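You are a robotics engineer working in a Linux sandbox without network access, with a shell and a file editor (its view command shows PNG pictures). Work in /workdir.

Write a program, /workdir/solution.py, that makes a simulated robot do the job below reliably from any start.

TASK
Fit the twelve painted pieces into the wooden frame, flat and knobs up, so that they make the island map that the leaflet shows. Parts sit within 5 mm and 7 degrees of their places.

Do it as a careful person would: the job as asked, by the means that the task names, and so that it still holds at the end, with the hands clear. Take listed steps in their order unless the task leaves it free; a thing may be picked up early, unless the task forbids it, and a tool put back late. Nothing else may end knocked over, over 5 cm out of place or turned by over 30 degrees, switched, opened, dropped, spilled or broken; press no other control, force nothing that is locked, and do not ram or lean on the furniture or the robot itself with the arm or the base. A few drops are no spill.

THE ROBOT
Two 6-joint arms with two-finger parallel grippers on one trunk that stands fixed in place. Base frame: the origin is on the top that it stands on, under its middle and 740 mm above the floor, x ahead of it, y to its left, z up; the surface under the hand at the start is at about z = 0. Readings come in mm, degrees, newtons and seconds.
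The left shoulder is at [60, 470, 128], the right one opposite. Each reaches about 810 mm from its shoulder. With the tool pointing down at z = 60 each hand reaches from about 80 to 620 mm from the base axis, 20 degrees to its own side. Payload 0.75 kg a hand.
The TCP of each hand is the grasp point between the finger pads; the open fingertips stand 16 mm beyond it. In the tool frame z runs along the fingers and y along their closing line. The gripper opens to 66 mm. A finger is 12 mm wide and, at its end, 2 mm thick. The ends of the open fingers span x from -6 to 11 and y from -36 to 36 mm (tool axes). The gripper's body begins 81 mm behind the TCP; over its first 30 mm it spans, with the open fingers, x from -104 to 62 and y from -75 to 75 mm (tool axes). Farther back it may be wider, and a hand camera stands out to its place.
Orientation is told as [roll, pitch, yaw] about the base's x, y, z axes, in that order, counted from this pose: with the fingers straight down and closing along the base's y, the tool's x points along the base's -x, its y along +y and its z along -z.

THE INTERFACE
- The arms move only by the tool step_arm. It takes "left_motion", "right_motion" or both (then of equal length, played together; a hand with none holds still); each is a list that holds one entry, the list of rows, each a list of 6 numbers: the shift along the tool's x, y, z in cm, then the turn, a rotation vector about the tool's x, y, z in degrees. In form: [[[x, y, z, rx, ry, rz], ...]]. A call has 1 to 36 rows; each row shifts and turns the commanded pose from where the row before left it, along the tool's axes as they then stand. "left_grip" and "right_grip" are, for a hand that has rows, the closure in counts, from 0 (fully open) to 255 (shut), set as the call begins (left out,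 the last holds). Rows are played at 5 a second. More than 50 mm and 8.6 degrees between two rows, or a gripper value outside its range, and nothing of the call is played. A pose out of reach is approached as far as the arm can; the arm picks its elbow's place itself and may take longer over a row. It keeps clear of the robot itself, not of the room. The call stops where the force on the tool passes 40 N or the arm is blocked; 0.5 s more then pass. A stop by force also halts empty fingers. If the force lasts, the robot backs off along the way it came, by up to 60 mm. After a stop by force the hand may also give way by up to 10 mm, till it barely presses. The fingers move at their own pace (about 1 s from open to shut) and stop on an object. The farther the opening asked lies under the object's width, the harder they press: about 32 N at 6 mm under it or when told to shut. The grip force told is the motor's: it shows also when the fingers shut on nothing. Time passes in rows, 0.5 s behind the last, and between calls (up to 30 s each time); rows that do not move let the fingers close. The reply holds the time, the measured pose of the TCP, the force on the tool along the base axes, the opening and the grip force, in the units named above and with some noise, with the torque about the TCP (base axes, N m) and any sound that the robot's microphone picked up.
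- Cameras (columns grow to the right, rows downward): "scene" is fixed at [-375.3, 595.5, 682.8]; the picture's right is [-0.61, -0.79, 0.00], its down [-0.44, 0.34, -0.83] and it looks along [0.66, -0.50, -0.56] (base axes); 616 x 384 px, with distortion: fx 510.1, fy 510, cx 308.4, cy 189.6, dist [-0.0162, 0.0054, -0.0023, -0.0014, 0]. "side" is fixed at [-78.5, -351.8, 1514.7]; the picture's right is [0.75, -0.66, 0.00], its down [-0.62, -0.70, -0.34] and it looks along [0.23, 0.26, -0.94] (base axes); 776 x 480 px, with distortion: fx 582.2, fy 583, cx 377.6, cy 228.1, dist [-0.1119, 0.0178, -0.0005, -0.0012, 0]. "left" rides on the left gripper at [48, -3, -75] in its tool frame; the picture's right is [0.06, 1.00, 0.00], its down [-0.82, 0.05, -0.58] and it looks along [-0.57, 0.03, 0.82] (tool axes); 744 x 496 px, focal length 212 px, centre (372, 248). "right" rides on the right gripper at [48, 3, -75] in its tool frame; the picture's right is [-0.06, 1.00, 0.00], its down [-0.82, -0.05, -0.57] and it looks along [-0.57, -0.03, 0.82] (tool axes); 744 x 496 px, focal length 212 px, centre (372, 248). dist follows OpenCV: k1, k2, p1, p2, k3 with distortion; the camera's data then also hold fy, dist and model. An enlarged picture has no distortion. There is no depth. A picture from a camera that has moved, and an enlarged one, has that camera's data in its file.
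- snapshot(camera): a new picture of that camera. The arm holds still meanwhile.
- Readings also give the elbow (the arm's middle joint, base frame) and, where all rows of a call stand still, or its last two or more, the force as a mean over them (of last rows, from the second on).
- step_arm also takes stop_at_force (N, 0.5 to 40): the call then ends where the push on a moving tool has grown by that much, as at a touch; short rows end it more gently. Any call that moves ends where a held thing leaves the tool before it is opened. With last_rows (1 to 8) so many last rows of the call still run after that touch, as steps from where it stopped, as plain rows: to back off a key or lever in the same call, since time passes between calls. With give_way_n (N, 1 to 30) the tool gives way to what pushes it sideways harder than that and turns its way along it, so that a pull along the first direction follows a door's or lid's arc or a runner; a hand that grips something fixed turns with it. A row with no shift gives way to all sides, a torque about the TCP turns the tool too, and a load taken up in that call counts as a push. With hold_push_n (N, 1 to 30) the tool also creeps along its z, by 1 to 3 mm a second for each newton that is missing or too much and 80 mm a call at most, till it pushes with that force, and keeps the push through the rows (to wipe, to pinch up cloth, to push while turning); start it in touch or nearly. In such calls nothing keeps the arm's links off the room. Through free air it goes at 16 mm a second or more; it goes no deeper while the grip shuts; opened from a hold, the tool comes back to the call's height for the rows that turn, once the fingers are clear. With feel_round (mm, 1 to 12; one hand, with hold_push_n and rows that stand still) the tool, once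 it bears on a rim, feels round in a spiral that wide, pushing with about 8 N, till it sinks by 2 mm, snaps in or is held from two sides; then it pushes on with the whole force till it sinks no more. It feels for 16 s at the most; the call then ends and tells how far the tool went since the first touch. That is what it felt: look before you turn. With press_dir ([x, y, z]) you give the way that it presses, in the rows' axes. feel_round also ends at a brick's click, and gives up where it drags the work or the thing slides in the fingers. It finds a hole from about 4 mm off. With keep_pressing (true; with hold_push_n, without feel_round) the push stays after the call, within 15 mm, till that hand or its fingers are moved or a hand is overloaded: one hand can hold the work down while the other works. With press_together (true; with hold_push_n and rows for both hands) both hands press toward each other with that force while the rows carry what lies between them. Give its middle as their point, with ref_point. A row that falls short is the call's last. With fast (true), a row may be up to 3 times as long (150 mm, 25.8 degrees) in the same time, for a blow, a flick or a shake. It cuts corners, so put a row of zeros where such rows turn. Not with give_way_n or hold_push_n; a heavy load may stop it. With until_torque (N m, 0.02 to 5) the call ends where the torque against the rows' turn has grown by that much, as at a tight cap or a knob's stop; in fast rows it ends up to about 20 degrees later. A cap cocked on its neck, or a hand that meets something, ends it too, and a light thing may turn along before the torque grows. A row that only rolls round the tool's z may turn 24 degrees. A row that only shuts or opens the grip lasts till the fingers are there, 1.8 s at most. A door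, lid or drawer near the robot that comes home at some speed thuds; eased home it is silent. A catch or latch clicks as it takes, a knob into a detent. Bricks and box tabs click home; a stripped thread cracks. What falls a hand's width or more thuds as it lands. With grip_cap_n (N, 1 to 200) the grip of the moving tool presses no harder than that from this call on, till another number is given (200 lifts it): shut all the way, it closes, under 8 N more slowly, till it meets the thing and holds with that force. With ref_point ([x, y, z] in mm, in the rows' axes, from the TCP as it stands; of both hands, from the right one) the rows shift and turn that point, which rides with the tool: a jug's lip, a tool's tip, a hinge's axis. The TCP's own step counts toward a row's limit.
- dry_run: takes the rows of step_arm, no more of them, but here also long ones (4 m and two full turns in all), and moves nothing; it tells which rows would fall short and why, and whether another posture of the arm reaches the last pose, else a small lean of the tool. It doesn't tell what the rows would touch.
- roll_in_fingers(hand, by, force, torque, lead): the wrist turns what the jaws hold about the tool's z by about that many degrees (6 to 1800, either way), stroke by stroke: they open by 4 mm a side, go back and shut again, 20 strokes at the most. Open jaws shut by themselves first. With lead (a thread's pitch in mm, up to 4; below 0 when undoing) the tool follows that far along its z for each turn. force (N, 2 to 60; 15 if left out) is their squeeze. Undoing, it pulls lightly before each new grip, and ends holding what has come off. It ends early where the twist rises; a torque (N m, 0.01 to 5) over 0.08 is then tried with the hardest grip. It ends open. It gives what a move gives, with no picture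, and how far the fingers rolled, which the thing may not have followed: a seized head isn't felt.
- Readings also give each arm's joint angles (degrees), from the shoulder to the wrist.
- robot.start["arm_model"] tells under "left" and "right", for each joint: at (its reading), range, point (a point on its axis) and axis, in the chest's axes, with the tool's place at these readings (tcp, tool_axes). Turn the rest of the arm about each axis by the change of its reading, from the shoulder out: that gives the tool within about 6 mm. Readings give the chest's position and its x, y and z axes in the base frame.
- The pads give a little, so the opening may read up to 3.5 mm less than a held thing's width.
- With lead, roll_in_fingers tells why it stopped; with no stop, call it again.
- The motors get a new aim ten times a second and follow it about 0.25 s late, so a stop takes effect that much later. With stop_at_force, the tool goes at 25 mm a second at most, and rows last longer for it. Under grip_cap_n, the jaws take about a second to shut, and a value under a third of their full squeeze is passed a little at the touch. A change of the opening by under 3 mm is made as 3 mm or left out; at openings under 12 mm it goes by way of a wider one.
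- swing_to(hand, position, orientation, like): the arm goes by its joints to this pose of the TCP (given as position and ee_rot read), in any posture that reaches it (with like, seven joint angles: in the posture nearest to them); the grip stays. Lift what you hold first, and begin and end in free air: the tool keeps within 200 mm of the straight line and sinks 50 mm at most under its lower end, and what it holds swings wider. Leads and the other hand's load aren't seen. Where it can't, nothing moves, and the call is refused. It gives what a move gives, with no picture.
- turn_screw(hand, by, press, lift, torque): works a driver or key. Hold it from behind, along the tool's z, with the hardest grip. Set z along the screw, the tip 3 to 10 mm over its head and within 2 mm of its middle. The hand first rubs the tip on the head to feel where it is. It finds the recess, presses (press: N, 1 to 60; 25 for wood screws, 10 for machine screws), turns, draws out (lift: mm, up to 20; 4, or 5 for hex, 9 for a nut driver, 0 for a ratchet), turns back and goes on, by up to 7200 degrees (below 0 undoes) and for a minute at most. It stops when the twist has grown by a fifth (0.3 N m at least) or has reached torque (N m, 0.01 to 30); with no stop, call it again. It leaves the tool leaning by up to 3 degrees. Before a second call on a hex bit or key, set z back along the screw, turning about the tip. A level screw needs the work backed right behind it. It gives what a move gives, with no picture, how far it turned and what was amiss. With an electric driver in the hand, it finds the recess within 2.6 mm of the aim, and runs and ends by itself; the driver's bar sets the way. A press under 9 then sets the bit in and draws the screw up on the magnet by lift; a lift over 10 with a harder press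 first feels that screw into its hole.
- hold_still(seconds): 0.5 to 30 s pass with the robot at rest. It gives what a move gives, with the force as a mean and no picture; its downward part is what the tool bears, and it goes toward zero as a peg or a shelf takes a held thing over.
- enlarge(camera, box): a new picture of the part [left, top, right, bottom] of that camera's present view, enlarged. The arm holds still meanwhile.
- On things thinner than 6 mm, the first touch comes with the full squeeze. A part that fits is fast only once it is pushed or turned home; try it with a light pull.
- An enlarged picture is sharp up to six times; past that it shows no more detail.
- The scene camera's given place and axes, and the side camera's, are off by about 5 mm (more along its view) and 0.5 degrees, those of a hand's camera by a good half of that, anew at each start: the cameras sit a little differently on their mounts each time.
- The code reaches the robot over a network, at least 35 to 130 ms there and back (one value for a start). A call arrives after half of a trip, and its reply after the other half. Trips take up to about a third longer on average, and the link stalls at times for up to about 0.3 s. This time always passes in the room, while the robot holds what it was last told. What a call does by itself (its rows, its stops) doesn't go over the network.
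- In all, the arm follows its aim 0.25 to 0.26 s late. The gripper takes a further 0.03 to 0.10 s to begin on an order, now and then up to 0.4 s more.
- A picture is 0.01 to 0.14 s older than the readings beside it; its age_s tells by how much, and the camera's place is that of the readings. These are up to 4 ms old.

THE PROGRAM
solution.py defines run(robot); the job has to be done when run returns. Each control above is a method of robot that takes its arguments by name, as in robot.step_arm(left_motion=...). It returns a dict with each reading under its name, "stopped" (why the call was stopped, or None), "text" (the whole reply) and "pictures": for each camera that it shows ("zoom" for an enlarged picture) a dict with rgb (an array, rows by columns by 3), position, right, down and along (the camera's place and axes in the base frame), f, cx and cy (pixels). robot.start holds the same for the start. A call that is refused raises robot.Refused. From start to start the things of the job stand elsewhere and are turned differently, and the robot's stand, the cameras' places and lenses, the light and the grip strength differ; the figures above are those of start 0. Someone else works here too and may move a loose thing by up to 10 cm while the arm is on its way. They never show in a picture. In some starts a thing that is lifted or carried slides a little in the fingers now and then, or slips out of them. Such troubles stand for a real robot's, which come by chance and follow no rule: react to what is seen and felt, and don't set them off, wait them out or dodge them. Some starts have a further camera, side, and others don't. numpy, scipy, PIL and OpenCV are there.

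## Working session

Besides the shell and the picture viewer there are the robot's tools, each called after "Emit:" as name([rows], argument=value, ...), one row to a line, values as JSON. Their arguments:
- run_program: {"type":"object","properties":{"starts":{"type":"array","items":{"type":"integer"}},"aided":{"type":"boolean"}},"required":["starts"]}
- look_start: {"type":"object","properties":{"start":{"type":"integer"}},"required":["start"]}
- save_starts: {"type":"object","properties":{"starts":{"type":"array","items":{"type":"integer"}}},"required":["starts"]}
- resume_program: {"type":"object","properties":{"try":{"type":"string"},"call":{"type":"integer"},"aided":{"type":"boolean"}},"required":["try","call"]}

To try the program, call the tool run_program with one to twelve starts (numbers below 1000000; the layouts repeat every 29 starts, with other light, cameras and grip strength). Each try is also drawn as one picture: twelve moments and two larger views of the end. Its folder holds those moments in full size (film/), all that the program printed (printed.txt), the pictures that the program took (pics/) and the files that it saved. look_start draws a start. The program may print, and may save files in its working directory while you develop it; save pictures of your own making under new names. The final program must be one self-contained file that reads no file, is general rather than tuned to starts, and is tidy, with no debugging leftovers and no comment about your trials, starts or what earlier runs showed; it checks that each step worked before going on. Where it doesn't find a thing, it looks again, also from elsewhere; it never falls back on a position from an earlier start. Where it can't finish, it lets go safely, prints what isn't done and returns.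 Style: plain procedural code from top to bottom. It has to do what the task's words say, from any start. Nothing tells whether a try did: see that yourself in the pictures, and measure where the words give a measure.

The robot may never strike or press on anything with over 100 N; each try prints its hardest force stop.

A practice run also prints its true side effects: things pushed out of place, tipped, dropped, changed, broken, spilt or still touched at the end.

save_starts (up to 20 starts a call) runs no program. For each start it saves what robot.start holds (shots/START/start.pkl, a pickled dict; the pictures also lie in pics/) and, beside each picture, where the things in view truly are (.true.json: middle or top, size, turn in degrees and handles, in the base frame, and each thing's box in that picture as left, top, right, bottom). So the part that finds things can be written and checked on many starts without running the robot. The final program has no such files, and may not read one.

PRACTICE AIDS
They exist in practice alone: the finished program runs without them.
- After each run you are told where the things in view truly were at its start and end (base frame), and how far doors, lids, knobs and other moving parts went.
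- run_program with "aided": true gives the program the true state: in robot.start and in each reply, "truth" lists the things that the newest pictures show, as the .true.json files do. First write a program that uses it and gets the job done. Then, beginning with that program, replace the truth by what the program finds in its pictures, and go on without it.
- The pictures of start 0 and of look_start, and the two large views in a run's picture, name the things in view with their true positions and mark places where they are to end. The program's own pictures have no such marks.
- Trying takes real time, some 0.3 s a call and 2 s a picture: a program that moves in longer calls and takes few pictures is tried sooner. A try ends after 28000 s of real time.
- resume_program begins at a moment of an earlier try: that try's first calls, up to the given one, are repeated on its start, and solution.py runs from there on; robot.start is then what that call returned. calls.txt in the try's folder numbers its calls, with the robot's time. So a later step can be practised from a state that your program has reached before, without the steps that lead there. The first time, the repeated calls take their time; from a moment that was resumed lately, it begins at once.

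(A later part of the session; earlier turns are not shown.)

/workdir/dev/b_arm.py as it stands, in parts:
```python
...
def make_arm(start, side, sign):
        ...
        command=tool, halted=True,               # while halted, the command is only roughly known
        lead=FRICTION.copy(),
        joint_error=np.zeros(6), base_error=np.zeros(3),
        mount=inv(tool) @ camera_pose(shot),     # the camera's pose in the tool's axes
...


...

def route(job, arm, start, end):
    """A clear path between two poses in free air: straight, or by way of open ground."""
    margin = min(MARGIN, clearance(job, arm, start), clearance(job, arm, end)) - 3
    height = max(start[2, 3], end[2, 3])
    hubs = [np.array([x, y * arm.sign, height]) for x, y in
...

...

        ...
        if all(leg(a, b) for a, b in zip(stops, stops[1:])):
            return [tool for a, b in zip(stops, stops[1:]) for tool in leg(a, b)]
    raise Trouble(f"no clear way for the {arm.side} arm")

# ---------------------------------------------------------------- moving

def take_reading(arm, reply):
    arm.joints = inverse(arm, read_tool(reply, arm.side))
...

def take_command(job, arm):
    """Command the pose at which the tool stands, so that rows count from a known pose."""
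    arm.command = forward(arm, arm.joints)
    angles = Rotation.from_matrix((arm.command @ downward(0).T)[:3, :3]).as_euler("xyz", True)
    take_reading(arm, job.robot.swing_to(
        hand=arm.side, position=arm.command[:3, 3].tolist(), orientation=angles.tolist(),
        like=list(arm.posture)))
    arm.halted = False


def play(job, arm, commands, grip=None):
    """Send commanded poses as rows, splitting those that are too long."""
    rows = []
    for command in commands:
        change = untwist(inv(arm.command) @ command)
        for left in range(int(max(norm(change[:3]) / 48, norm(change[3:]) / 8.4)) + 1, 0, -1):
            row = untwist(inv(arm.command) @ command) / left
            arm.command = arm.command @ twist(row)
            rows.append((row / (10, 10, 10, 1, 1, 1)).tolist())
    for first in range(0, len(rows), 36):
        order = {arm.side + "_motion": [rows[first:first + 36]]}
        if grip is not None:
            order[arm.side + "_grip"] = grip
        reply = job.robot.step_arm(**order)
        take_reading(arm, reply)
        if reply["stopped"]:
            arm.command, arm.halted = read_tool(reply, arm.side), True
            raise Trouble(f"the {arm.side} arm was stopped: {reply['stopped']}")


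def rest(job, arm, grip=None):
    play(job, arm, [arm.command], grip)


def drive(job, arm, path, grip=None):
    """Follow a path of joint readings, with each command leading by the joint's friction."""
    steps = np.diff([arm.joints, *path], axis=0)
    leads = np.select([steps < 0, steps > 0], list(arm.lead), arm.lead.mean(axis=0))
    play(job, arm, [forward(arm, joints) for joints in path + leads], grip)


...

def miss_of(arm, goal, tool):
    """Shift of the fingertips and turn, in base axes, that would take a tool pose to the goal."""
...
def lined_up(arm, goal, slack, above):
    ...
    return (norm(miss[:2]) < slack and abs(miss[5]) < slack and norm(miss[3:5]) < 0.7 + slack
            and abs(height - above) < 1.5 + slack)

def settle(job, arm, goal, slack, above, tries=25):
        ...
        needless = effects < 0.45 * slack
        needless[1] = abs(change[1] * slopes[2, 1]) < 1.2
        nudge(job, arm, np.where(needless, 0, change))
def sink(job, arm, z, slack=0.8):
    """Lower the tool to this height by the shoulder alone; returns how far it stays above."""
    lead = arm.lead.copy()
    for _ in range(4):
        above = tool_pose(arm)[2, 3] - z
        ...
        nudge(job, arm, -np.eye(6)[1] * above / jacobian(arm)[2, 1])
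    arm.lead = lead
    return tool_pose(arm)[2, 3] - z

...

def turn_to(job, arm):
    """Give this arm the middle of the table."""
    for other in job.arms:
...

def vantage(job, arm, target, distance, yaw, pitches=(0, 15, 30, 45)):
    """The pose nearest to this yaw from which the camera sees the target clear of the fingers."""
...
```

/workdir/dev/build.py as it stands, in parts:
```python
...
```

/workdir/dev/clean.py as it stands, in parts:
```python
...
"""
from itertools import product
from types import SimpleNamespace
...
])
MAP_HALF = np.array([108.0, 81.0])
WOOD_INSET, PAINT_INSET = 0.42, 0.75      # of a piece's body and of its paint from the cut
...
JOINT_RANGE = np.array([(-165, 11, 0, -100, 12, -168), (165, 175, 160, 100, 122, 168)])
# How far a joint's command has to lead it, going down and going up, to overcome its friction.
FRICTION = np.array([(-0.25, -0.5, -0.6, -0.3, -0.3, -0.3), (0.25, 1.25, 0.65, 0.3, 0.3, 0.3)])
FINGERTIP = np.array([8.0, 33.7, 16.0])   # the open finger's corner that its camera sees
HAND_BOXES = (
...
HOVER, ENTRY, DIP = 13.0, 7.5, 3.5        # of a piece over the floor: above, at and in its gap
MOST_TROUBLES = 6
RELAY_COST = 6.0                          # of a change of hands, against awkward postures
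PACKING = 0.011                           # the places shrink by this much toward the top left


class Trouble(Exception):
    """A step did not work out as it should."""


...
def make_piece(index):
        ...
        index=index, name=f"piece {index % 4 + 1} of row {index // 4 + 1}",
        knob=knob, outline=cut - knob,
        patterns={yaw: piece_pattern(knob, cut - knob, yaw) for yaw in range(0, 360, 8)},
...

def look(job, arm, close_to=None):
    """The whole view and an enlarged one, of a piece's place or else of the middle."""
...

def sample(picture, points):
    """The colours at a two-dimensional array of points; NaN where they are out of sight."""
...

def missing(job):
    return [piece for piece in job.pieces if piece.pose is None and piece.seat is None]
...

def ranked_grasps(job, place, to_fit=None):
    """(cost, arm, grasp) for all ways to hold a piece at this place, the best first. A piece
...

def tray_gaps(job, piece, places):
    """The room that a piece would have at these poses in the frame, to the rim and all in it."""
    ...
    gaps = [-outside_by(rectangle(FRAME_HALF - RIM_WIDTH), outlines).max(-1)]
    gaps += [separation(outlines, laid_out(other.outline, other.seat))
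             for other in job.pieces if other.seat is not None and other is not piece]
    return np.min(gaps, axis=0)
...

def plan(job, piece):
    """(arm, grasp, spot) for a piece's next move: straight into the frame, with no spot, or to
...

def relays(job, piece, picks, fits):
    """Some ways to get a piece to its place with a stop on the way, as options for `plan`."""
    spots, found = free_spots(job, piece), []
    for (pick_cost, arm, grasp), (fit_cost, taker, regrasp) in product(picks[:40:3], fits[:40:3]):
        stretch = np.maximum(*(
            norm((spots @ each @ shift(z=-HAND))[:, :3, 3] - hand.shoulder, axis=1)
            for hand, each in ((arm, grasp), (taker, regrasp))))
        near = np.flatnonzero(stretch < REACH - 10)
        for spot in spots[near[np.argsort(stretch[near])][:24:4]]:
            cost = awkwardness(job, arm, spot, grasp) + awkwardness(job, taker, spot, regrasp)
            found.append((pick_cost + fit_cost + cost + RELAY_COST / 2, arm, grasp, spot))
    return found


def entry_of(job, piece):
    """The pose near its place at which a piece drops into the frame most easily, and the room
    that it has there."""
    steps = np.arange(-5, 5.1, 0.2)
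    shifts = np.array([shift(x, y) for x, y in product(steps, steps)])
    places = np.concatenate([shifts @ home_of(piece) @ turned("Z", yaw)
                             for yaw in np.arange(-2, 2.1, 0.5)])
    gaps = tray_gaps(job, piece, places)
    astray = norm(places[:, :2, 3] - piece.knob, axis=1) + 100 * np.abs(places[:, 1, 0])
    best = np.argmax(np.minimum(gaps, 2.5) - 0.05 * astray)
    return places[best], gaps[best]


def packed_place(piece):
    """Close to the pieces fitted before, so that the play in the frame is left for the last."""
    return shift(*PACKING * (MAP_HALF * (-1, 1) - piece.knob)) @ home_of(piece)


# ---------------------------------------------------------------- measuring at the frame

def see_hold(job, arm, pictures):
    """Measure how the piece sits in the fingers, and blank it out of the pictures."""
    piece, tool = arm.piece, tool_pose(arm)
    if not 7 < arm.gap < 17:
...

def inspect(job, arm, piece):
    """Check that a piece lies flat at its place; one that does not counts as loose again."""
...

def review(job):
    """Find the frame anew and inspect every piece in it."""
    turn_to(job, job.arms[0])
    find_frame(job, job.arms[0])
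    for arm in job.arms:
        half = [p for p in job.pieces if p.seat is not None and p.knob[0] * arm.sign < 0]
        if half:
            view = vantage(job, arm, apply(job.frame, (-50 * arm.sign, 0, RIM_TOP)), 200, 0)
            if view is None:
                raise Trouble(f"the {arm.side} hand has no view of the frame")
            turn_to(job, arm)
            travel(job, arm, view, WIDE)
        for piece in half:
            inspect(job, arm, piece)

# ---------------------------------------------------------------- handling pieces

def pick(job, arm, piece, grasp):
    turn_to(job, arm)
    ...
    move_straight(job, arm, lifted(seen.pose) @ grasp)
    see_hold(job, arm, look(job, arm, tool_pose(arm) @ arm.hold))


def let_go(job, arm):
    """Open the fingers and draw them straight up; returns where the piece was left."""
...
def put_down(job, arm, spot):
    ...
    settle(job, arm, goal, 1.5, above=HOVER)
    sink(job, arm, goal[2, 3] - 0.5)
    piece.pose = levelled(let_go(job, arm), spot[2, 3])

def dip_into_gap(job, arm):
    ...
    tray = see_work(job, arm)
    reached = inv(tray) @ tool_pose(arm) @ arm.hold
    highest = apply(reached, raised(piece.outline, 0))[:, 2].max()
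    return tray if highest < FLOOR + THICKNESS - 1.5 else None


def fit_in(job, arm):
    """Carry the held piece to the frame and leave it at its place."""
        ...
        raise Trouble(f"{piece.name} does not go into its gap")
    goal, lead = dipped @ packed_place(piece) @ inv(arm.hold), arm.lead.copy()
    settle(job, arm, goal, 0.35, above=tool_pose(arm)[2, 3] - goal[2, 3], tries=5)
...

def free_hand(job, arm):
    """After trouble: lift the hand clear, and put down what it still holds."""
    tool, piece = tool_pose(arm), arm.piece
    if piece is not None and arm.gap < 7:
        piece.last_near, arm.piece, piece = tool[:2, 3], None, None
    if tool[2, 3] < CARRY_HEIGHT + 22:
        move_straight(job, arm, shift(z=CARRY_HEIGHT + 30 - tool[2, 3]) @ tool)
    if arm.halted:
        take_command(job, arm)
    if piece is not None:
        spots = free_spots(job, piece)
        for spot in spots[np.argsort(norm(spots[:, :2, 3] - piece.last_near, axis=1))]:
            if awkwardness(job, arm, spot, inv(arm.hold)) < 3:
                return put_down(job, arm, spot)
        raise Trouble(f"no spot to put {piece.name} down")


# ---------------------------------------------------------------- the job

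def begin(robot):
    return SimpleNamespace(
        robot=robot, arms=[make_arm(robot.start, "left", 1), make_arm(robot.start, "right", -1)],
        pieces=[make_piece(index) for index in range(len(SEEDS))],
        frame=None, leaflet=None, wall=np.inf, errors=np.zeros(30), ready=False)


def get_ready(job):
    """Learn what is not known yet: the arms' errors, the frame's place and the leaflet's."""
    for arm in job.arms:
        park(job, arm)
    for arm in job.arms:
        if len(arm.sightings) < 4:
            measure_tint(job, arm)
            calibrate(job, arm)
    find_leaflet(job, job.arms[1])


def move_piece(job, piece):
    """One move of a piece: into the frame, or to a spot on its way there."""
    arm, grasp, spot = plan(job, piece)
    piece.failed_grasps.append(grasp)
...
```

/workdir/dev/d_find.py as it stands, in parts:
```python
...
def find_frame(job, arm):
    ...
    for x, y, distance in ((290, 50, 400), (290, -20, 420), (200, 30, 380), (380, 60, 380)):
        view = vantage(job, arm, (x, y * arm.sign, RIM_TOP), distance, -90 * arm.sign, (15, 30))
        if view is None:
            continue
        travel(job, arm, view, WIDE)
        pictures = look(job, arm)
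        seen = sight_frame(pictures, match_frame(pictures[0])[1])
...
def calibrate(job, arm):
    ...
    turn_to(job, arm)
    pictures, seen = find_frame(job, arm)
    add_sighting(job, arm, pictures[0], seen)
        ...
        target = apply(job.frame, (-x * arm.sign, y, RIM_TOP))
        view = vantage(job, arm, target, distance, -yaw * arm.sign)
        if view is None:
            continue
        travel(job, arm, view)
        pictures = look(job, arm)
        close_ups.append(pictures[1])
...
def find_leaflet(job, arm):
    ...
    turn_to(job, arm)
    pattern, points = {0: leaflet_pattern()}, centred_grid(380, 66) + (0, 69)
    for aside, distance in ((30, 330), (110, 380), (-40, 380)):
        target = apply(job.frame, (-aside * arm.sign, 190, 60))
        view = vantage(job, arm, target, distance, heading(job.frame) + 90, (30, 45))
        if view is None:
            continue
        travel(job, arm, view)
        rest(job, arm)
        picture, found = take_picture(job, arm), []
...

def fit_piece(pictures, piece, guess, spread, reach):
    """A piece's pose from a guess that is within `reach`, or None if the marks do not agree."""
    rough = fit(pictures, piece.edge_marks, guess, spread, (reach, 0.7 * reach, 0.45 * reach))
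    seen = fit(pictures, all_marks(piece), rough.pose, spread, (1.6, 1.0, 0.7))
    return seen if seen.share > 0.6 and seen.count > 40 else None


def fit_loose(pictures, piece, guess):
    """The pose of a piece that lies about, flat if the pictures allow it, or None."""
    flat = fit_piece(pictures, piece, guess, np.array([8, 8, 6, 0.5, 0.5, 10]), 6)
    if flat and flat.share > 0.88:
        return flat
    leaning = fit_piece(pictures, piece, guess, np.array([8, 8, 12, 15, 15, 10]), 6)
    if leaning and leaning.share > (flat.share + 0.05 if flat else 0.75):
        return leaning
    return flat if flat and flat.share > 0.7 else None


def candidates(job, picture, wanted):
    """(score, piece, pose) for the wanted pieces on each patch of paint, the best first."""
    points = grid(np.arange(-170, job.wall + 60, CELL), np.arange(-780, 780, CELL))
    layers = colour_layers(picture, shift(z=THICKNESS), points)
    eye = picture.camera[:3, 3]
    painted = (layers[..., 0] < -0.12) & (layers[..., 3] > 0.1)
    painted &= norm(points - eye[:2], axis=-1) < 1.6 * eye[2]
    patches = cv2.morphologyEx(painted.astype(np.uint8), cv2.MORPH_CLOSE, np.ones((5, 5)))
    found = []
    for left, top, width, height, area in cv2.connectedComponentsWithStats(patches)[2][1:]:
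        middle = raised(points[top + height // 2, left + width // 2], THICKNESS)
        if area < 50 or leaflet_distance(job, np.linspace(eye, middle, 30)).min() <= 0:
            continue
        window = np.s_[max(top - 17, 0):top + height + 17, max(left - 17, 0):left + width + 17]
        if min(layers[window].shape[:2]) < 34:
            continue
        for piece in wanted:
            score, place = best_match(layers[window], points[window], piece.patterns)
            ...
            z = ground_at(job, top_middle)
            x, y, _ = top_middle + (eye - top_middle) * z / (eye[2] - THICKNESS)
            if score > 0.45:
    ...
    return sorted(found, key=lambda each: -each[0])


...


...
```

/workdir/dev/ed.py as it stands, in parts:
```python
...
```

```bash
cd /workdir && cp -r dev /tmp/dev_v1 && cat > /tmp/e1.py <<'EOF'
import sys;sys.path.insert(0,'/workdir/dev')
from ed import sub
sub('a_head',
'from itertools import product','from itertools import islice, product',
('# How far a joint\'s command has to lead it','FINGERTIP ='),
'''# How far a joint's command has to lead it against the arm's weight and against its friction:
# a fixed part, and a part for each mm that the tool is out from the shoulder.
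SAG = np.array([(0, -0.1, -0.55, 0, 0, 0), (0, 0.0023, 0, 0, 0, 0)])
FRICTION = np.array([(0.2, 0.05, 0.35, 0.15, 0.15, 0.2), (0, 0.0014, 0, 0, 0, 0)])
''',
'MAP_HALF = np.array([108.0, 81.0])',
'''# The pieces go in row by row. Each is slid a little off its exact place, towards the rim and
# those before it, which leaves the play in the frame to the ones that follow.
ORDER = (0, 1, 2, 3, 4, 5, 6, 7, 8, 9, 11, 10)
PACKING = np.array([
    (-0.9, 0.9), (-1.2, 0.9), (-1.6, 0.9), (0.9, 0.9),
    (-0.9, 1.4), (0.1, 1.9), (-0.8, 2.2), (0.9, 1.8),
    (-0.9, -0.9), (0.3, -0.9), (-0.6, -0.9), (0.9, -0.9),
])
MAP_HALF = np.array([108.0, 81.0])''',
('MOST_TROUBLES = 6','\n\nclass Trouble'),
'''RELAY_COST = 6.0                          # of a change of hands, against awkward postures
MOST_TROUBLES, MOST_MOVES = 20, 60
''',
'knob=knob, outline=cut - knob,','knob=knob, outline=cut - knob, packing=PACKING[index],')

sub('b_arm',
'        lead=FRICTION.copy(),\n','        extra_lead=np.zeros(6),                  # what its small moves have shown it needs\n',
('def route(job, arm, start, end):','    height = max('),
'''def clear_paths(job, arm, start, end):
    """Paths between two poses in free air: straight, or else by way of open ground."""
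    margin = min(MARGIN, clearance(job, arm, start), clearance(job, arm, end)) - 3
''',
('            return [tool for a, b in zip(stops','\n\n# ---------------------------------------------------------------- moving'),
'''            yield [tool for a, b in zip(stops, stops[1:]) for tool in leg(a, b)]
''',
('def take_command','def miss_of'),
'''def take_command(job, arm):
    """Command the pose at which the tool stands, so that rows count from a known pose."""
    command = forward(arm, arm.joints)
    angles = Rotation.from_matrix((command @ downward(0).T)[:3, :3]).as_euler("xyz", True)
    usual = np.multiply(arm.posture, (1, 1, 0, 1, 0, 0, 0)) + (0, 0, 0, 0, 0, 90, 0)
    take_reading(arm, job.robot.swing_to(hand=arm.side, position=command[:3, 3].tolist(),
                                         orientation=angles.tolist(), like=usual.tolist()))
    arm.command, arm.halted = command, False


def rows_through(commands):
    return [(untwist(inv(a) @ b) / (10, 10, 10, 1, 1, 1)).tolist()
            for a, b in zip(commands, commands[1:])]


def play(job, arm, commands, grip=None):
    """Send commanded poses as rows, splitting those that are too long."""
    steps = [arm.command]
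    for command in commands:
        start, change = steps[-1], untwist(inv(steps[-1]) @ command)
        count = int(max(norm(change[:3]) / 48, norm(change[3:]) / 8.4)) + 1
        steps += [start @ twist(change * (step + 1) / count) for step in range(count)]
    for first in range(0, len(steps) - 1, 36):
        part = steps[first:first + 37]
        order = {arm.side + "_motion": [rows_through(part)]}
        if grip is not None:
            order[arm.side + "_grip"] = grip
        reply = job.robot.step_arm(**order)
        take_reading(arm, reply)
        arm.command = part[-1]
        if reply["stopped"] or "out of reach" in reply["text"]:
            arm.command, arm.halted = read_tool(reply, arm.side), True
            raise Trouble(f"the {arm.side} arm fell short ({reply['stopped'] or 'out of reach'})")


def rest(job, arm, grip=None):
    play(job, arm, [arm.command], grip)


def commands_for(arm, path):
    """The poses to command so that the joints follow this path of readings."""
    commands = []
    for joints, ways in zip(path, np.sign(np.diff([arm.joints, *path], axis=0))):
        out = norm(forward(arm, joints)[:2, 3] - arm.shoulder[:2])
        lead = (1, out) @ (SAG + ways * FRICTION) + arm.extra_lead
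        commands.append(forward(arm, joints + lead))
    return commands


def follow(job, arm, path, grip=None):
    play(job, arm, commands_for(arm, [joints_for(arm, tool) for tool in path]), grip)


def in_reach(job, arm, path):
    """Whether the robot says that it could follow this path."""
    commands = commands_for(arm, [joints_for(arm, tool) for tool in path])
    some = commands[::-(len(commands) // 36 + 1)][::-1]
    reply = job.robot.dry_run(**{arm.side + "_motion": [rows_through([arm.command, *some])]})
    return "fall short" not in reply["text"]


def route(job, arm, goal, beyond=()):
    """A clear path to the goal that the robot can follow, as well as the poses beyond it."""
    for path in islice(clear_paths(job, arm, tool_pose(arm), goal), 4):
        if in_reach(job, arm, [*path, *beyond]):
            return path
    return None


def travel(job, arm, goal, grip=None):
    path = route(job, arm, goal)
    if path is None:
        raise Trouble(f"no clear way for the {arm.side} arm")
    follow(job, arm, path, grip)


def move_straight(job, arm, goal, grip=None):
    follow(job, arm, straight_path(arm, tool_pose(arm), goal), grip)


def nudge(job, arm, change):
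    """A small move of some joints, which also shows how far their commands have to lead."""
    wanted = arm.joints + change
    play(job, arm, commands_for(arm, [wanted]))
    short = np.clip(wanted - arm.joints, -0.4, 0.4)
    arm.extra_lead = np.clip(arm.extra_lead + 0.5 * short, -0.7, 0.7)


''',
'and abs(height - above) < 1.5 + slack)','and -2 < height - above < 4)',
'needless[1] = abs(change[1] * slopes[2, 1]) < 1.2','needless[1] = -3 < change[1] * slopes[2, 1] < 1.2',
'    lead = arm.lead.copy()\n','    extra_lead = arm.extra_lead\n',
'    arm.lead = lead\n','    arm.extra_lead = extra_lead\n',
('def vantage(','' ),
'''def take_view(job, arm, target, distance, yaw, pitches=(0, 15, 30, 45)):
    """Bring the camera to where it sees the target clear of the fingers, as near to this yaw
    as there is room for; returns whether it got there."""
    turn_to(job, arm)
    target_in_tool = arm.mount[:3, 3] + distance * np.array([-0.1, 0, 0.995])
    options = sorted(product(range(-180, 180, 15), pitches), key=lambda o: abs(o[0]) + 2.7 * o[1])
    views = (shift(*target) @ downward(yaw + turn, pitch) @ shift(*-target_in_tool)
             for turn, pitch in options)
    roomy = (view for view in views if view[2, 3] > 85 and clearance(job, arm, view) > MARGIN + 8)
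    for view in islice(roomy, 4):
        path = route(job, arm, view)
        if path is not None:
            follow(job, arm, path, WIDE)
            return True
    return False


''')

sub('d_find',
'''        view = vantage(job, arm, (x, y * arm.sign, RIM_TOP), distance, -90 * arm.sign, (15, 30))
        if view is None:
            continue
        travel(job, arm, view, WIDE)
''','''        target = (x, y * arm.sign, RIM_TOP)
        if not take_view(job, arm, target, distance, -90 * arm.sign, (15, 30)):
            continue
''',
'''    turn_to(job, arm)
    pictures, seen = find_frame''','''    pictures, seen = find_frame''',
'''        view = vantage(job, arm, target, distance, -yaw * arm.sign)
        if view is None:
            continue
        travel(job, arm, view)
''','''        if not take_view(job, arm, target, distance, -yaw * arm.sign):
            continue
''',
'''    turn_to(job, arm)
    pattern, points''','''    pattern, points''',
'''        view = vantage(job, arm, target, distance, heading(job.frame) + 90, (30, 45))
        if view is None:
            continue
        travel(job, arm, view)
''','''        if not take_view(job, arm, target, distance, heading(job.frame) + 90, (30, 45)):
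            continue
''',
('def fit_piece(','def candidates'),
'''def fit_piece(pictures, piece, guess, spread, reach):
    """A piece's pose from a guess that is within `reach`, or None if the marks do not agree."""
    rough = fit(pictures, piece.edge_marks, guess, spread, (reach, 0.7 * reach, 0.45 * reach))
    seen = max((fit(pictures, all_marks(piece), start, spread, (1.6, 1.0, 0.7))
                for start in (guess, rough.pose)), key=lambda each: each.count)
    return seen if seen.share > 0.6 and seen.count > 40 else None


def fit_loose(picture, piece, guess):
    """The pose of a piece that lies about, flat if the picture allows it, or None."""
    flat = fit_piece([picture], piece, guess, np.array([8, 8, 1.5, 0.5, 0.5, 10]), 6)
    share = flat.share if flat else 0
    if share < 0.88:
        leaning = fit_piece([picture], piece, guess, np.array([8, 8, 12, 15, 15, 10]), 6)
        if leaning and leaning.share > max(0.8, share + 0.05):
            return leaning.pose
    return flat.pose if share > 0.76 else None


def identify(job, picture, near):
    """Tell which loose piece a close picture shows near this point, and note its pose."""
    ground, points = ground_at(job, near), centred_grid(75, 75) + near[:2]
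    layers = colour_layers(picture, shift(z=ground + THICKNESS), points)
    matches = [(*best_match(layers, points, piece.patterns), piece)
               for piece in job.pieces if piece.seat is None]
    _, place, piece = max(matches, key=lambda each: each[0])
    seen = fit_loose(picture, piece, shift(z=ground) @ place)
    if seen is not None:
        piece.pose = seen


''',
('def candidates','    points = grid(np.arange(-170'),
'''def candidates(job, picture):
    """The points at which a picture shows something like a missing piece, the likeliest first."""
''',
'for piece in wanted:','for piece in missing(job):',
('            x, y, _ = top_middle','def whereabouts'),
'''            x, y, _ = top_middle + (eye - top_middle) * z / (eye[2] - THICKNESS)
            if score > 0.45:
                found.append((score, np.array([x, y, z])))
    return [point for _, point in sorted(found, key=lambda each: -each[0])]


def spot_pieces(job, arm):
    """Note where the missing pieces lie that the hand's camera sees from here."""
    rest(job, arm)
    whole, tried = take_picture(job, arm), []
    for point in candidates(job, whole):
        known = [whereabouts(job, piece)[:3, 3] for piece in job.pieces
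                 if piece.pose is not None or piece.seat is not None]
        if missing(job) and all(norm(point[:2] - at[:2]) > 20 for at in known + tried):
            tried.append(point)
            identify(job, close_up(job, arm, whole, point), point)


''',
('        view = vantage(job, arm, (x, y, 0)',''),
'''        if take_view(job, arm, (x, y, 0), distance, -yaw * arm.sign):
            spot_pieces(job, arm)


''')

sub('c_see',
('def look(','def sample'),
'''def close_up(job, arm, whole, point=None):
    """An enlarged picture of a piece at this point, or else of the view's middle."""
    middle, half = np.array([372, 150]), 110
    if point is not None:
        middle = project(whole, point)
        half = np.clip(52 * whole.focal / apply(inv(whole.camera), point)[2], 42, 110)
    half = np.array([1.5 * half, half])
    middle = np.clip(middle, half, np.array(whole.rgb.shape[1::-1]) - half)
    return take_picture(job, arm, np.r_[middle - half, middle + half])


def look(job, arm, close_to=None):
    """The whole view and a close-up, of a piece with this pose if one is given."""
    rest(job, arm)
    whole = take_picture(job, arm)
    return [whole, close_up(job, arm, whole, None if close_to is None else close_to[:3, 3])]


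''')
EOF
python3 /tmp/e1.py; tail -c 300 dev/b_arm.py | cat -A | tail -5; tail -c 200 dev/d_find.py | cat -A | tail -4; grep -h "TEXT" runs/015_start*/verbose.txt | cut -c1-260 | sort | uniq | head -8; python3 - <<'EOF'
import pickle,glob
for d in sorted(glob.glob('/workdir/runs/01[0-8]*/calls.pkl')):
    seen=set()
    for c in pickle.load(open(d,'rb')):
        if c[0]=='dry_run':
            t=c[2]['text'] if isinstance(c[2],dict) else c[2]
            if t[:40] not in seen and len(seen)<4: seen.add(t[:40]);print(d[-22:],t[:500], list(c[2].keys()) if isinstance(c[2],dict) else '')
EOF
```

```text
            follow(job, arm, path, WIDE)$
            return True$
    return False$
$
$
        if take_view(job, arm, (x, y, 0), distance, -yaw * arm.sign):$
            spot_pieces(job, arm)$
$
$
[261 132s] TEXT ["right hand out of reach, approached as far as the arm can: row 1 (row 1: the arm would meet the robot's body; short by 3.0 mm and 0.0 degrees)", "right joints allow a turn about the tool's z of: [200.0, -150.0]"]
[448 215s] TEXT ["left hand out of reach, approached as far as the arm can: row 7 (row 7: the arm would meet the robot's body; short by 4.0 mm and 1.0 degrees)", "left joints allow a turn about the tool's z of: [0.0, -70.0]"]
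[452 217s] TEXT ["left hand out of reach, approached as far as the arm can: row 1 (row 1: the arm would meet the robot's body; short by 20.0 mm and 1.0 degrees)", "left joints allow a turn about the tool's z of: [150.0, -200.0]"]
[477 207s] TEXT ["right hand out of reach, approached as far as the arm can: row 2 (row 2: the arm would meet the robot's body; short by 20.0 mm and 1.0 degrees)", "right joints allow a turn about the tool's z of: [200.0, -140.0]"]
[483 224s] TEXT ['left hand out of reach, approached as far as the arm can: row 2 (row 2: joint 5 at its end (1 is at the shoulder); short by 3.0 mm and 1.0 degrees)', "left joints allow a turn about the tool's z of: [150.0, -200.0]"]
[487 226s] TEXT ['left hand out of reach, approached as far as the arm can: row 1 (row 1: joint 5 at its end (1 is at the shoulder); short by 20.0 mm and 6.0 degrees)', "left joints allow a turn about the tool's z of: [150.0, -200.0]"]
[491 228s] TEXT ['left hand out of reach, approached as far as the arm can: row 1 (row 1: joint 5 at its end (1 is at the shoulder); short by 25.0 mm and 6.0 degrees)', "left joints allow a turn about the tool's z of: [150.0, -200.0]"]
[498 231s] TEXT ['left hand out of reach, approached as far as the arm can: row 1 (row 1: joint 5 at its end (1 is at the shoulder); short by 25.0 mm and 7.0 degrees)', "left joints allow a turn about the tool's z of: [140.0, -200.0]"]
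s/013_start0/calls.pkl right hand would fall short: row 24, 25, 26, 27, 28 (row 24: the arm would meet the robot's body; short by 10.0 mm and 0.0 degrees; no clear posture reaches the last pose from here) ['stopped', 'text', 'right hand would fall short', 'pictures']
s/013_start0/calls.pkl right hand would fall short: row 26, 27, 28, 29 (row 26: the arm would meet the robot's body; short by 7.0 mm and 0.0 degrees; no clear posture reaches the last pose from here) ['stopped', 'text', 'right hand would fall short', 'pictures']
s/013_start0/calls.pkl right hand would fall short: row 23, 24, 25, 26, 27, 28 (row 23: the arm would meet the robot's body; short by 12.0 mm and 0.0 degrees; no clear posture reaches the last pose from here) ['stopped', 'text', 'right hand would fall short', 'pictures']
s/013_start0/calls.pkl right hand would fall short: row 28, 29 (row 28: the arm would meet the robot's body; short by 12.0 mm and 0.0 degrees; no clear posture reaches the last pose from here) ['stopped', 'text', 'right hand would fall short', 'pictures']
```

```bash
cd /workdir && cat > /tmp/e2.py <<'EOF'
import sys;sys.path.insert(0,'/workdir/dev')
from ed import sub
sub('a_head','MOST_TROUBLES, MOST_MOVES = 20, 60','MOST_STEPS, MOST_TROUBLES = 70, 20')
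sub('e_job',
('def ranked_grasps','def tray_gaps'),
'''def by_cost(options):
    return sorted((each for each in options if each[0] < np.inf), key=lambda each: each[0])


def ranked_grasps(job, place, to_fit=None):
    """(cost, arm, grasp) for all ways to hold a piece at this place, the best first. For
    fitting, the camera should be on the side of the frame's middle and the elbow well bent."""
    found = []
    for arm, (grasp, cost) in product(job.arms, GRASPS):
        cost += awkwardness(job, arm, place, grasp)
        if to_fit is not None:
            cost += norm(to_fit.knob + 60 * grasp[:2, 0]) / 60
            cost += (max(75 - joints_for(arm, place @ grasp)[2], 0) / 12) ** 2
            cost += sum(3 for used in to_fit.failed_grasps if used[:3, 0] @ grasp[:3, 0] > 0.8)
        found.append((cost, arm, grasp))
    return by_cost(found)


''',
('def plan(','def entry_of'),
'''def relays(job, piece, picks, fits):
    """Some ways to get a piece to its place with a stop on the way."""
    spots, found = free_spots(job, piece), []
    picks, fits = (each[:42:len(each[:42]) // 15 + 1] for each in (picks, fits))
    for (pick_cost, arm, grasp), (fit_cost, taker, regrasp) in product(picks, fits):
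        stretch = np.array([norm((spots @ each @ shift(z=-HAND))[:, :3, 3] - hand.shoulder, axis=1)
                            for hand, each in ((arm, grasp), (taker, regrasp))])
        for spot in spots[np.argsort(np.abs(stretch - 400).max(axis=0))[:24:4]]:
            cost = awkwardness(job, arm, spot, grasp) + awkwardness(job, taker, spot, regrasp)
            found.append((pick_cost + fit_cost + cost + RELAY_COST / 2, arm, grasp, spot))
    return found


def moves_for(job, piece):
    """(cost, arm, grasp, spot) for a piece's next move, the best first: straight into the frame,
    with no spot, or to a spot from where the other hand or another grasp gets it there."""
    fits = ranked_grasps(job, job.frame @ home_of(piece), piece)
    direct = by_cost((cost + awkwardness(job, arm, piece.pose, grasp), arm, grasp, None)
                     for cost, arm, grasp in fits)
    easy = [move for move in direct if move[0] < fits[0][0] + RELAY_COST]
    yield from easy
    yield from by_cost(direct[len(easy):] + relays(job, piece, ranked_grasps(job, piece.pose), fits))


def plan(job, piece):
    """(arm, grasp, spot) for the best move whose pick-up the robot says it can make."""
    refused = set()
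    for _, arm, grasp, spot in moves_for(job, piece):
        if (arm.side, id(grasp)) not in refused:
            turn_to(job, arm)
            if route(job, arm, lifted(piece.pose) @ grasp, [piece.pose @ grasp]):
                return arm, grasp, spot
            refused.add((arm.side, id(grasp)))
    raise Trouble(f"neither hand gets {piece.name} to its place")


''',
('def packed_place','# ---------------------------------------------------------------- measuring'),'',
('def see_hold','def inspect'),
'''def holds_knob(arm):
    return 7 < arm.gap < 17


def see_hold(job, arm, pictures):
    """Measure how the piece sits in the fingers and blank it out of the pictures; returns
    whether it was seen there."""
    piece, tool = arm.piece, tool_pose(arm)
    for swing in (0, 12, -12, 25, -25):
        guess = tool @ shift(z=10) @ turned("Y", swing) @ shift(z=-10) @ arm.hold
        seen = fit_piece(pictures, piece, guess, np.array([3, 3, 3, 4, 4, 6]), 4)
        if seen:
            arm.hold = inv(tool) @ seen.pose
            corners = np.r_[raised(piece.outline, -1), raised(piece.outline, THICKNESS + 1)]
            for picture in pictures:
                shadow = project(picture, apply(seen.pose, corners)).astype(np.float32)
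                blank_out(picture, cv2.convexHull(shadow)[:, 0])
            return True
    return False


def check_hold(job, arm):
    """Pictures past the held piece, after making sure of how it is held."""
    pictures = look(job, arm, tool_pose(arm) @ arm.hold)
    if not (holds_knob(arm) and see_hold(job, arm, pictures)):
        raise Trouble(f"{arm.piece.name} is not held by its knob")
    return pictures


def see_tray(job, pictures):
    """The frame's pose from its rim; the seats of the pieces in it are brought up to date."""
    tray = fit(pictures, rim_marks(), job.frame, np.array([2, 2, 0.7, 0.2, 0.2, 0.7]),
               (6, 3.5, 2, 1.2))
    if tray.share < 0.4 or tray.count < 60:
        raise Trouble("the frame is not where it was")
    job.frame = levelled(tray.pose, 0)
    for piece in seated(job):
        seen = fit(pictures, all_marks(piece), tray.pose @ piece.seat,
                   np.array([1.5, 1.5, 0, 0, 0, 1.5]), (3.5, 2, 1.2, 0.7))
        if seen.share > 0.6 and seen.count > 40:
            piece.seat = levelled(inv(tray.pose) @ seen.pose, FLOOR)
    return tray.pose


def see_work(job, arm):
    """Measure the held piece and the frame; returns the frame's pose as seen from here."""
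    return see_tray(job, check_hold(job, arm))


def highest_corner(piece, place):
    """How far the underside of a piece with this pose in the frame rises above the floor."""
    return apply(place, raised(piece.outline, 0))[:, 2].max() - FLOOR


def lies_home(piece, seat):
    """Whether a piece with this pose in the frame lies flat at its place."""
    return (tilt(seat) < 3.5 and highest_corner(piece, seat) < 4
            and norm(seat[:2, 3] - piece.knob) < 4.5 and abs(heading(seat)) < 5)


''',
('def review','# ---------------------------------------------------------------- handling'),
'''def review(job):
    """Find the frame anew and inspect every piece in it."""
    find_frame(job, job.arms[0])
    for arm in job.arms:
        half = [piece for piece in seated(job) if piece.knob[0] * arm.sign < 0]
        middle = apply(job.frame, (-50 * arm.sign, 0, RIM_TOP))
        if half and not take_view(job, arm, middle, 200, 0):
            raise Trouble(f"the {arm.side} hand has no view of the frame")
        for piece in half:
            inspect(job, arm, piece)


''',
('def pick(','def let_go'),
'''def find_again(job, arm, piece, grasp):
    """Look at a piece from just above; returns whether it still lies about where it was."""
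    expected = piece.pose
    travel(job, arm, lifted(expected) @ grasp, WIDE)
    picture = look(job, arm, expected)[1]
    piece.pose, piece.last_near = fit_loose(picture, piece, expected), expected[:2, 3]
    if piece.pose is None:
        identify(job, picture, expected[:3, 3])
    if piece.pose is None or norm(untwist(inv(expected) @ piece.pose)) > 12:
        return False
    if piece.paint_marks is None:
        piece.paint_marks = learn_paint_marks(picture, piece, piece.pose)
    return True


def pick(job, arm, piece, grasp):
    place, piece.pose = piece.pose, None
    goal = place @ grasp
    move_straight(job, arm, shift(z=12) @ goal, AJAR)
    settle(job, arm, goal, 1.0, above=10)
    if not lined_up(arm, goal, 2.5, 10) or sink(job, arm, goal[2, 3]) > 4:
        raise Trouble(f"the {arm.side} hand does not get to {piece.name}")
    rest(job, arm, SHUT)
    arm.piece, arm.hold = piece, inv(tool_pose(arm)) @ place
    move_straight(job, arm, lifted(place) @ grasp)
    check_hold(job, arm)


''',
'''    see_hold(job, arm, look(job, arm, tool_pose(arm) @ arm.hold))
    goal = spot''','''    see_hold(job, arm, look(job, arm, tool_pose(arm) @ arm.hold))
    goal = spot''',
('    reached = inv(tray)','def fit_in'),
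'''    reached = inv(tray) @ tool_pose(arm) @ arm.hold
    return tray if highest_corner(piece, reached) < THICKNESS - 1.5 else None


''',
('    goal, lead = dipped','    sink(job, arm, goal[2, 3] - 0.5)\n    piece.seat'),
'''    goal = dipped @ shift(*piece.packing) @ home_of(piece) @ inv(arm.hold)
    extra_lead = arm.extra_lead
    settle(job, arm, goal, 0.35, above=tool_pose(arm)[2, 3] - goal[2, 3], tries=6)
    arm.extra_lead = extra_lead
''',
('def free_hand',''),
'''def free_hand(job, arm):
    """Lift the hand clear of whatever it was at, and put down what it still holds."""
    tool, piece = tool_pose(arm), arm.piece
    if tool[2, 3] < CARRY_HEIGHT + 15:
        move_straight(job, arm, shift(z=CARRY_HEIGHT + 25 - tool[2, 3]) @ tool)
    if arm.halted:
        take_command(job, arm)
    if piece is None:
        return
    if arm.gap < 3:
        piece.last_near, arm.piece = tool[:2, 3], None
        return
    spots = free_spots(job, piece)
    for spot in spots[np.argsort(norm(spots[:, :2, 3] - piece.last_near, axis=1))]:
        grasp = inv(arm.hold)
        if (awkwardness(job, arm, spot, grasp) < 2
                and route(job, arm, lifted(spot) @ grasp, [spot @ grasp])):
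            put_down(job, arm, spot)
            return
    raise Trouble(f"no spot to put {piece.name} down")


# ---------------------------------------------------------------- the job

def begin(robot):
    return SimpleNamespace(
        robot=robot, arms=[make_arm(robot.start, "left", 1), make_arm(robot.start, "right", -1)],
        pieces=[make_piece(index) for index in ORDER],
        frame=None, leaflet=None, wall=np.inf, errors=np.zeros(30),
        ready=False,    # the arms' errors, the frame's place and the leaflet's are known
        upset=True,     # the hands and the frame have to be seen to before the next move
        done=False)


def take_stock(job):
    """Free the hands and learn how things stand, at the beginning and after any trouble."""
    for arm in job.arms:
        free_hand(job, arm)
    if job.ready:
        review(job)
        return
    for arm in job.arms:
        park(job, arm)
    for arm in job.arms:
        if len(arm.sightings) < 4:
            measure_tint(job, arm)
            calibrate(job, arm)
    find_leaflet(job, job.arms[1])
    job.ready = True


def move_piece(job, piece):
    """One move of a piece: into the frame, or to a spot on its way there."""
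    arm, grasp, spot = plan(job, piece)
    piece.failed_grasps.append(grasp)
    if find_again(job, arm, piece, grasp):
        pick(job, arm, piece, grasp)
        if spot is None:
            fit_in(job, arm)
        else:
            put_down(job, arm, spot)
    piece.failed_grasps.pop()


def next_step(job):
    """Move the first loose piece on; when none is left, make sure that all lie in place."""
    if job.upset:
        take_stock(job)
        job.upset = False
    for lost in missing(job)[:1]:
        survey(job, lost.last_near)
    loose = [piece for piece in job.pieces if piece.pose is not None]
    if loose:
        move_piece(job, loose[0])
    elif missing(job):
        raise Trouble(f"{missing(job)[0].name} is nowhere to be seen")
    else:
        review(job)
        job.done = len(seated(job)) == len(job.pieces)


def attempt(job, step, *arguments):
    """Run a step; returns whether it went without trouble."""
    try:
        step(job, *arguments)
    except (Trouble, job.robot.Refused) as trouble:
        print(f"Trouble: {trouble}")
        job.upset = True
        return False
    return True


def run(robot):
    job, troubles = begin(robot), 0
    for _ in range(MOST_STEPS):
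        troubles += not attempt(job, next_step)
        if job.done or troubles == MOST_TROUBLES:
            break
    for arm in job.arms:
        attempt(job, free_hand, arm)
        attempt(job, park, arm)
    undone = [piece.name for piece in job.pieces if piece.seat is None]
    if job.done:
        print("All twelve pieces lie in place.")
    else:
        print("Not fitted: " + ", ".join(undone) if undone else "The last check was not made.")
''',
'''    gaps += [separation(outlines, laid_out(other.outline, other.seat))
             for other in job.pieces if other.seat is not None and other is not piece]''',
'''    gaps += [separation(outlines, laid_out(other.outline, other.seat)) for other in seated(job)]''')
sub('d_find','def missing(job):','''def seated(job):
    return [piece for piece in job.pieces if piece.seat is not None]


def missing(job):''')
sub('tail',
"_wrap('candidates', lambda r, n, *a: log('cands', [(round(s, 2), p.index, pp(g)[[0, 1, 3]].round().tolist()) for s, p, g in r[:8]]))",
"_wrap('candidates', lambda r, n, *a: log('cands', len(r)))\n_wrap('in_reach', lambda r, n, job, arm, path: r or log('DRY', _CALLS[-1][2]['text'][:150]))\n_wrap('find_again', lambda r, n, job, arm, piece, g: r or log('MOVED', piece.index, pp(piece.pose)))\n_wrap('attempt', lambda r, n, *a: r or log('ATTEMPT FAILED'))",
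"log('fit_loose', piece.index, ps(r))","log('fit_loose', piece.index, pp(r))",
"if 'reach' in r.get('text', '') or 'short' in r.get('text', '') or 'clear' in r.get('text', '') or 'sound' in r.get('text', '').lower():","if name != 'dry_run' and (r.get('stopped') or 'reach' in r.get('text', '') or 'short' in r.get('text', '') or 'clear' in r.get('text', '') or 'sound' in r.get('text', '').lower()):",
"np.arcsin(g[2, 0])","np.arcsin(-g[2, 0])",
"log('hold', arm.gap,","log('hold' if r else 'NOHOLD', arm.gap,",
"_off(piece, packed_place(piece))[:2]","piece.packing",
"log('=== plan', piece.index, r[0].side, _gr(r[1]), pp(r[2]))","log('=== plan', piece.index, r[0].side, _gr(r[1]), 'bend', round(joints_for(r[0], job.frame @ home_of(piece) @ r[1])[2]), pp(r[2]))",
"_wrap('survey',","for _n in ('fit_in', 'put_down', 'review', 'take_stock', 'next_step'): _wrap(_n)\n_wrap('survey',")
EOF
python3 /tmp/e2.py && python3 dev/build.py && python3 -m pyflakes dev/clean.py 2>&1 | head; cat dev/truth.py; cat > dev/plans.py <<'EOF'
import sys,time,pickle;sys.path.insert(0,'/workdir/dev')
from replay import *
import truth
m=load('/workdir/dev/clean.py');globals().update({k:v for k,v in vars(m).items() if not k.startswith('_') and k not in('run',)})
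def job_for(s):
    st=pickle.load(open(f'/workdir/shots/{s}/start.pkl','rb'))
    job=begin(SimpleNamespace(start=st));return job
if __name__=='__main__':
    o,p=truth.things(0);print(o.keys() if isinstance(o,dict) else o);print(p[0])
EOF
python3 dev/plans.py
```

```text
python3.13: No module named pyflakes
import pickle,json,numpy as np,glob
def start(s): return pickle.load(open(f'/workdir/shots/{s}/start.pkl','rb'))
SIZES=[(54,52),(64,61),(66,50),(59,60),(51,63),(68,59),(70,58),(52,62),(64,58),(66,50),(66,69),(63,46)]
def things(s):
    out={};pcs={}
    for f in sorted(glob.glob(f'/workdir/shots/{s}/pics/*.true.json')):
        T=json.load(open(f))['things'];last=-1
        for t in T:
            if t['name']=='map piece':
                c=[i for i in range(last+1,12) if tuple(round(v) for v in t['size'][:2])==SIZES[i]]
                if c:
                    last=c[0]
                    n=sum(x['name']=='map piece' for x in T)
                    if last not in pcs or n==12: pcs[last]=t
            else: out[t['name']]=t
    return out,pcs
def fproj(pic,P):
    d=P-pic['position'];z=d@pic['along'];x=d@pic['right']/z;y=d@pic['down']/z
    if 'dist' in pic:
        k1,k2,p1,p2,k3=pic['dist'];r=x*x+y*y;g=1+k1*r+k2*r*r
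        x,y=x*g+2*p1*x*y+p2*(r+2*x*x),y*g+p1*(r+2*y*y)+2*p2*x*y
    return np.stack([pic['cx']+pic['f']*x-.5,pic['cy']+pic.get('fy',pic['f'])*y-.5],-1)
dict_keys(['puzzle frame', 'map puzzle leaflet'])
{'name': 'map piece', 'centre': [378.0, -249.0, 14.0], 'size': [54.0, 52.0, 28.0], 'yaw': 56.0, 'tilt': 0, 'foot_top_z': [0.0, 28.0], 'box': [469, 276, 490, 297]}
```

```bash
cd /workdir && cat > dev/plans.py <<'EOF'
import sys,time,pickle;sys.path.insert(0,'/workdir/dev')
from replay import *
import truth
m=load('/workdir/dev/clean.py');globals().update({k:v for k,v in vars(m).items() if not k.startswith('_') and k not in('run',)})
def gr(g): return round(float(np.degrees(np.arctan2(-g[1, 0], -g[0, 0])))), round(float(np.degrees(np.arcsin(-g[2, 0]))))
def job_for(s):
    job=begin(SimpleNamespace(start=truth.start(s)));o,p=truth.things(s)
    f=o['puzzle frame'];job.frame=planar(*f['centre'][:2],f['yaw']);l=o['map puzzle leaflet']
    job.leaflet=planar(*l['centre'][:2],l['yaw'])@shift(y=-96.5);job.wall=job.frame[0,3]+WALL_BEHIND_FRAME
    for q in job.pieces:
        if q.index in p:
            t=p[q.index];q.pose=planar(*t['centre'][:2],t['yaw'])@shift(*-(q.outline.max(0)+q.outline.min(0))/2)
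    return job
if __name__=='__main__':
  for s in map(int,sys.argv[1:]):
    job=job_for(s);out=[];t0=time.time()
    for q in job.pieces:
        if q.pose is None: out.append('?');q.seat=home_of(q);continue
        txt=str(q.index)
        for k in range(4):
            mv=next(moves_for(job,q),None)
            if mv is None: txt+=' NONE';break
            c,arm,g,spot=mv;txt+=arm.side[0].upper()+(f'{gr(g)[1]}' if gr(g)[1] else '')+(f'({c:.0f})' if c>14 else '')
            if spot is None: break
            q.pose=spot;txt+='>'
        q.pose=None;q.seat=home_of(q);out.append(txt)
    print(s,job.frame[:2,3].round().astype(int),' '.join(out),f'{time.time()-t0:.0f}s',flush=True)
EOF
(python3 dev/plans.py $(seq 0 2 28) > /tmp/p0.txt & python3 dev/plans.py $(seq 1 2 28) > /tmp/p1.txt; wait); sort -n /tmp/p0.txt /tmp/p1.txt
```

```text
0 [307 -60] 0R24 1R24 2R-12 3L>R 4R12 5L-12 6L>R 7R 8R12 9L12 11R 10L>R 10s
1 [357 -60] 0R24 1L>R12 2R12 3L>R 4R24 5L24 6R 7R 8R12 9L-12 11R 10L>R 10s
2 [307 -10] 0R>L 1L12 2R12 3L>R 4R>L 5L12 6L24 7R 8R12 9L-12 11R 10L12 11s
3 [357 -60] 0R24 1L24 2R12 3L>R 4R24 5L>R12 6R 7R 8R12 9L12 11R 10L>R 11s
4 [357 -10] 0R>L12 1L12 2R-12 3L>R12 4R>L-12 5L-12 6L24 7R 8L24 9L-12 11R 10L12 11s
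5 [257 -10] 0R>L 1L 2R-12 3L>R 4R24 5L 6L12 7R 8L 9L 11R 10L12 11s
6 [357 -10] 0R>L12 1L12 2R12 3L>R12 4R>L 5L-24 6L24 7R 8R>L 9L-12 11R 10L12 14s
7 [357 -60] 0R24 1R12 2R12 3L>R 4R24 5L24 6R 7R 8R12 9L12 11R 10L12>R 9s
8 [357 -10] 0R>L12 1L-12 2R12 3L>R12 4R>L 5L12 6L24 7R 8R>L 9L-12 11R 10L12 14s
9 [357 -60] 0R24 1L>R12 2R-24 3L>R 4L12 5L24 6L>R 7R 8R12 9L12 11R 10L>R 15s
10 [357 -10] 0R>L12 1L12 2R12 3L12>R12 4R>L 5L12 6L24 7R 8R24 9L-12 11R 10L12 11s
11 [307 -60] 0R24 1L24 2R 3L>R 4R12 5L-24 6L>R 7R 8R12 9R-12 11R 10L>R 12s
13 [357 -10] 0R>L12 1L12>L12 2R-24 3L>R12 4R-24(15)>L 5L12 6R12 7R 8R>L 9L-12 11R 10L12 17s
15 [357 -60] 0R24 1L24 2R12 3L>R 4R24 5L24 6R24 7R 8R12 9L-12 11R 10L12>R 10s
17 [307 -10] 0R>L 1L12 2R-24(15)>R12 3L>R 4R>L 5L-24 6L24 7R 8R12 9L 11R 10L12 15s
19 [307 -60] 0R24 1L24 2R 3R24 4R12 5L12 6R 7R-12 8R12 9L12 11R 10L24 7s
21 [357 -10] 0R>L12 1L12 2R12 3L>R12 4R>L 5L-12 6L-24 7R 8R>L 9L12 11R12 10L12 16s
23 [357 -10] 0R>L12 1L12 2R12 3L>R12 4R>L 5L12 6L24 7R 8R24 9L-12 11R 10R 12s
25 [307 -60] 0R24 1L-24 2R 3L12>R 4R12 5L12 6L>R 7R 8R12 9L12 11R 10L>R 15s
27 [307 -60] 0R24 1L24 2R 3L>R 4R12 5L-24 6R24 7R 8L 9L-12 11R 10L>R 13sTraceback (most recent call last):
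  File "/workdir/dev/plans.py", line 16, in <module>
    job=job_for(s);out=[];t0=time.time()
  File "/workdir/dev/plans.py", line 8, in job_for
    f=o['puzzle frame'];job.frame=planar(*f['centre'][:2],f['yaw']);l=o['map puzzle leaflet']
      ~^^^^^^^^^^^^^^^^
KeyError: 'puzzle frame'
```

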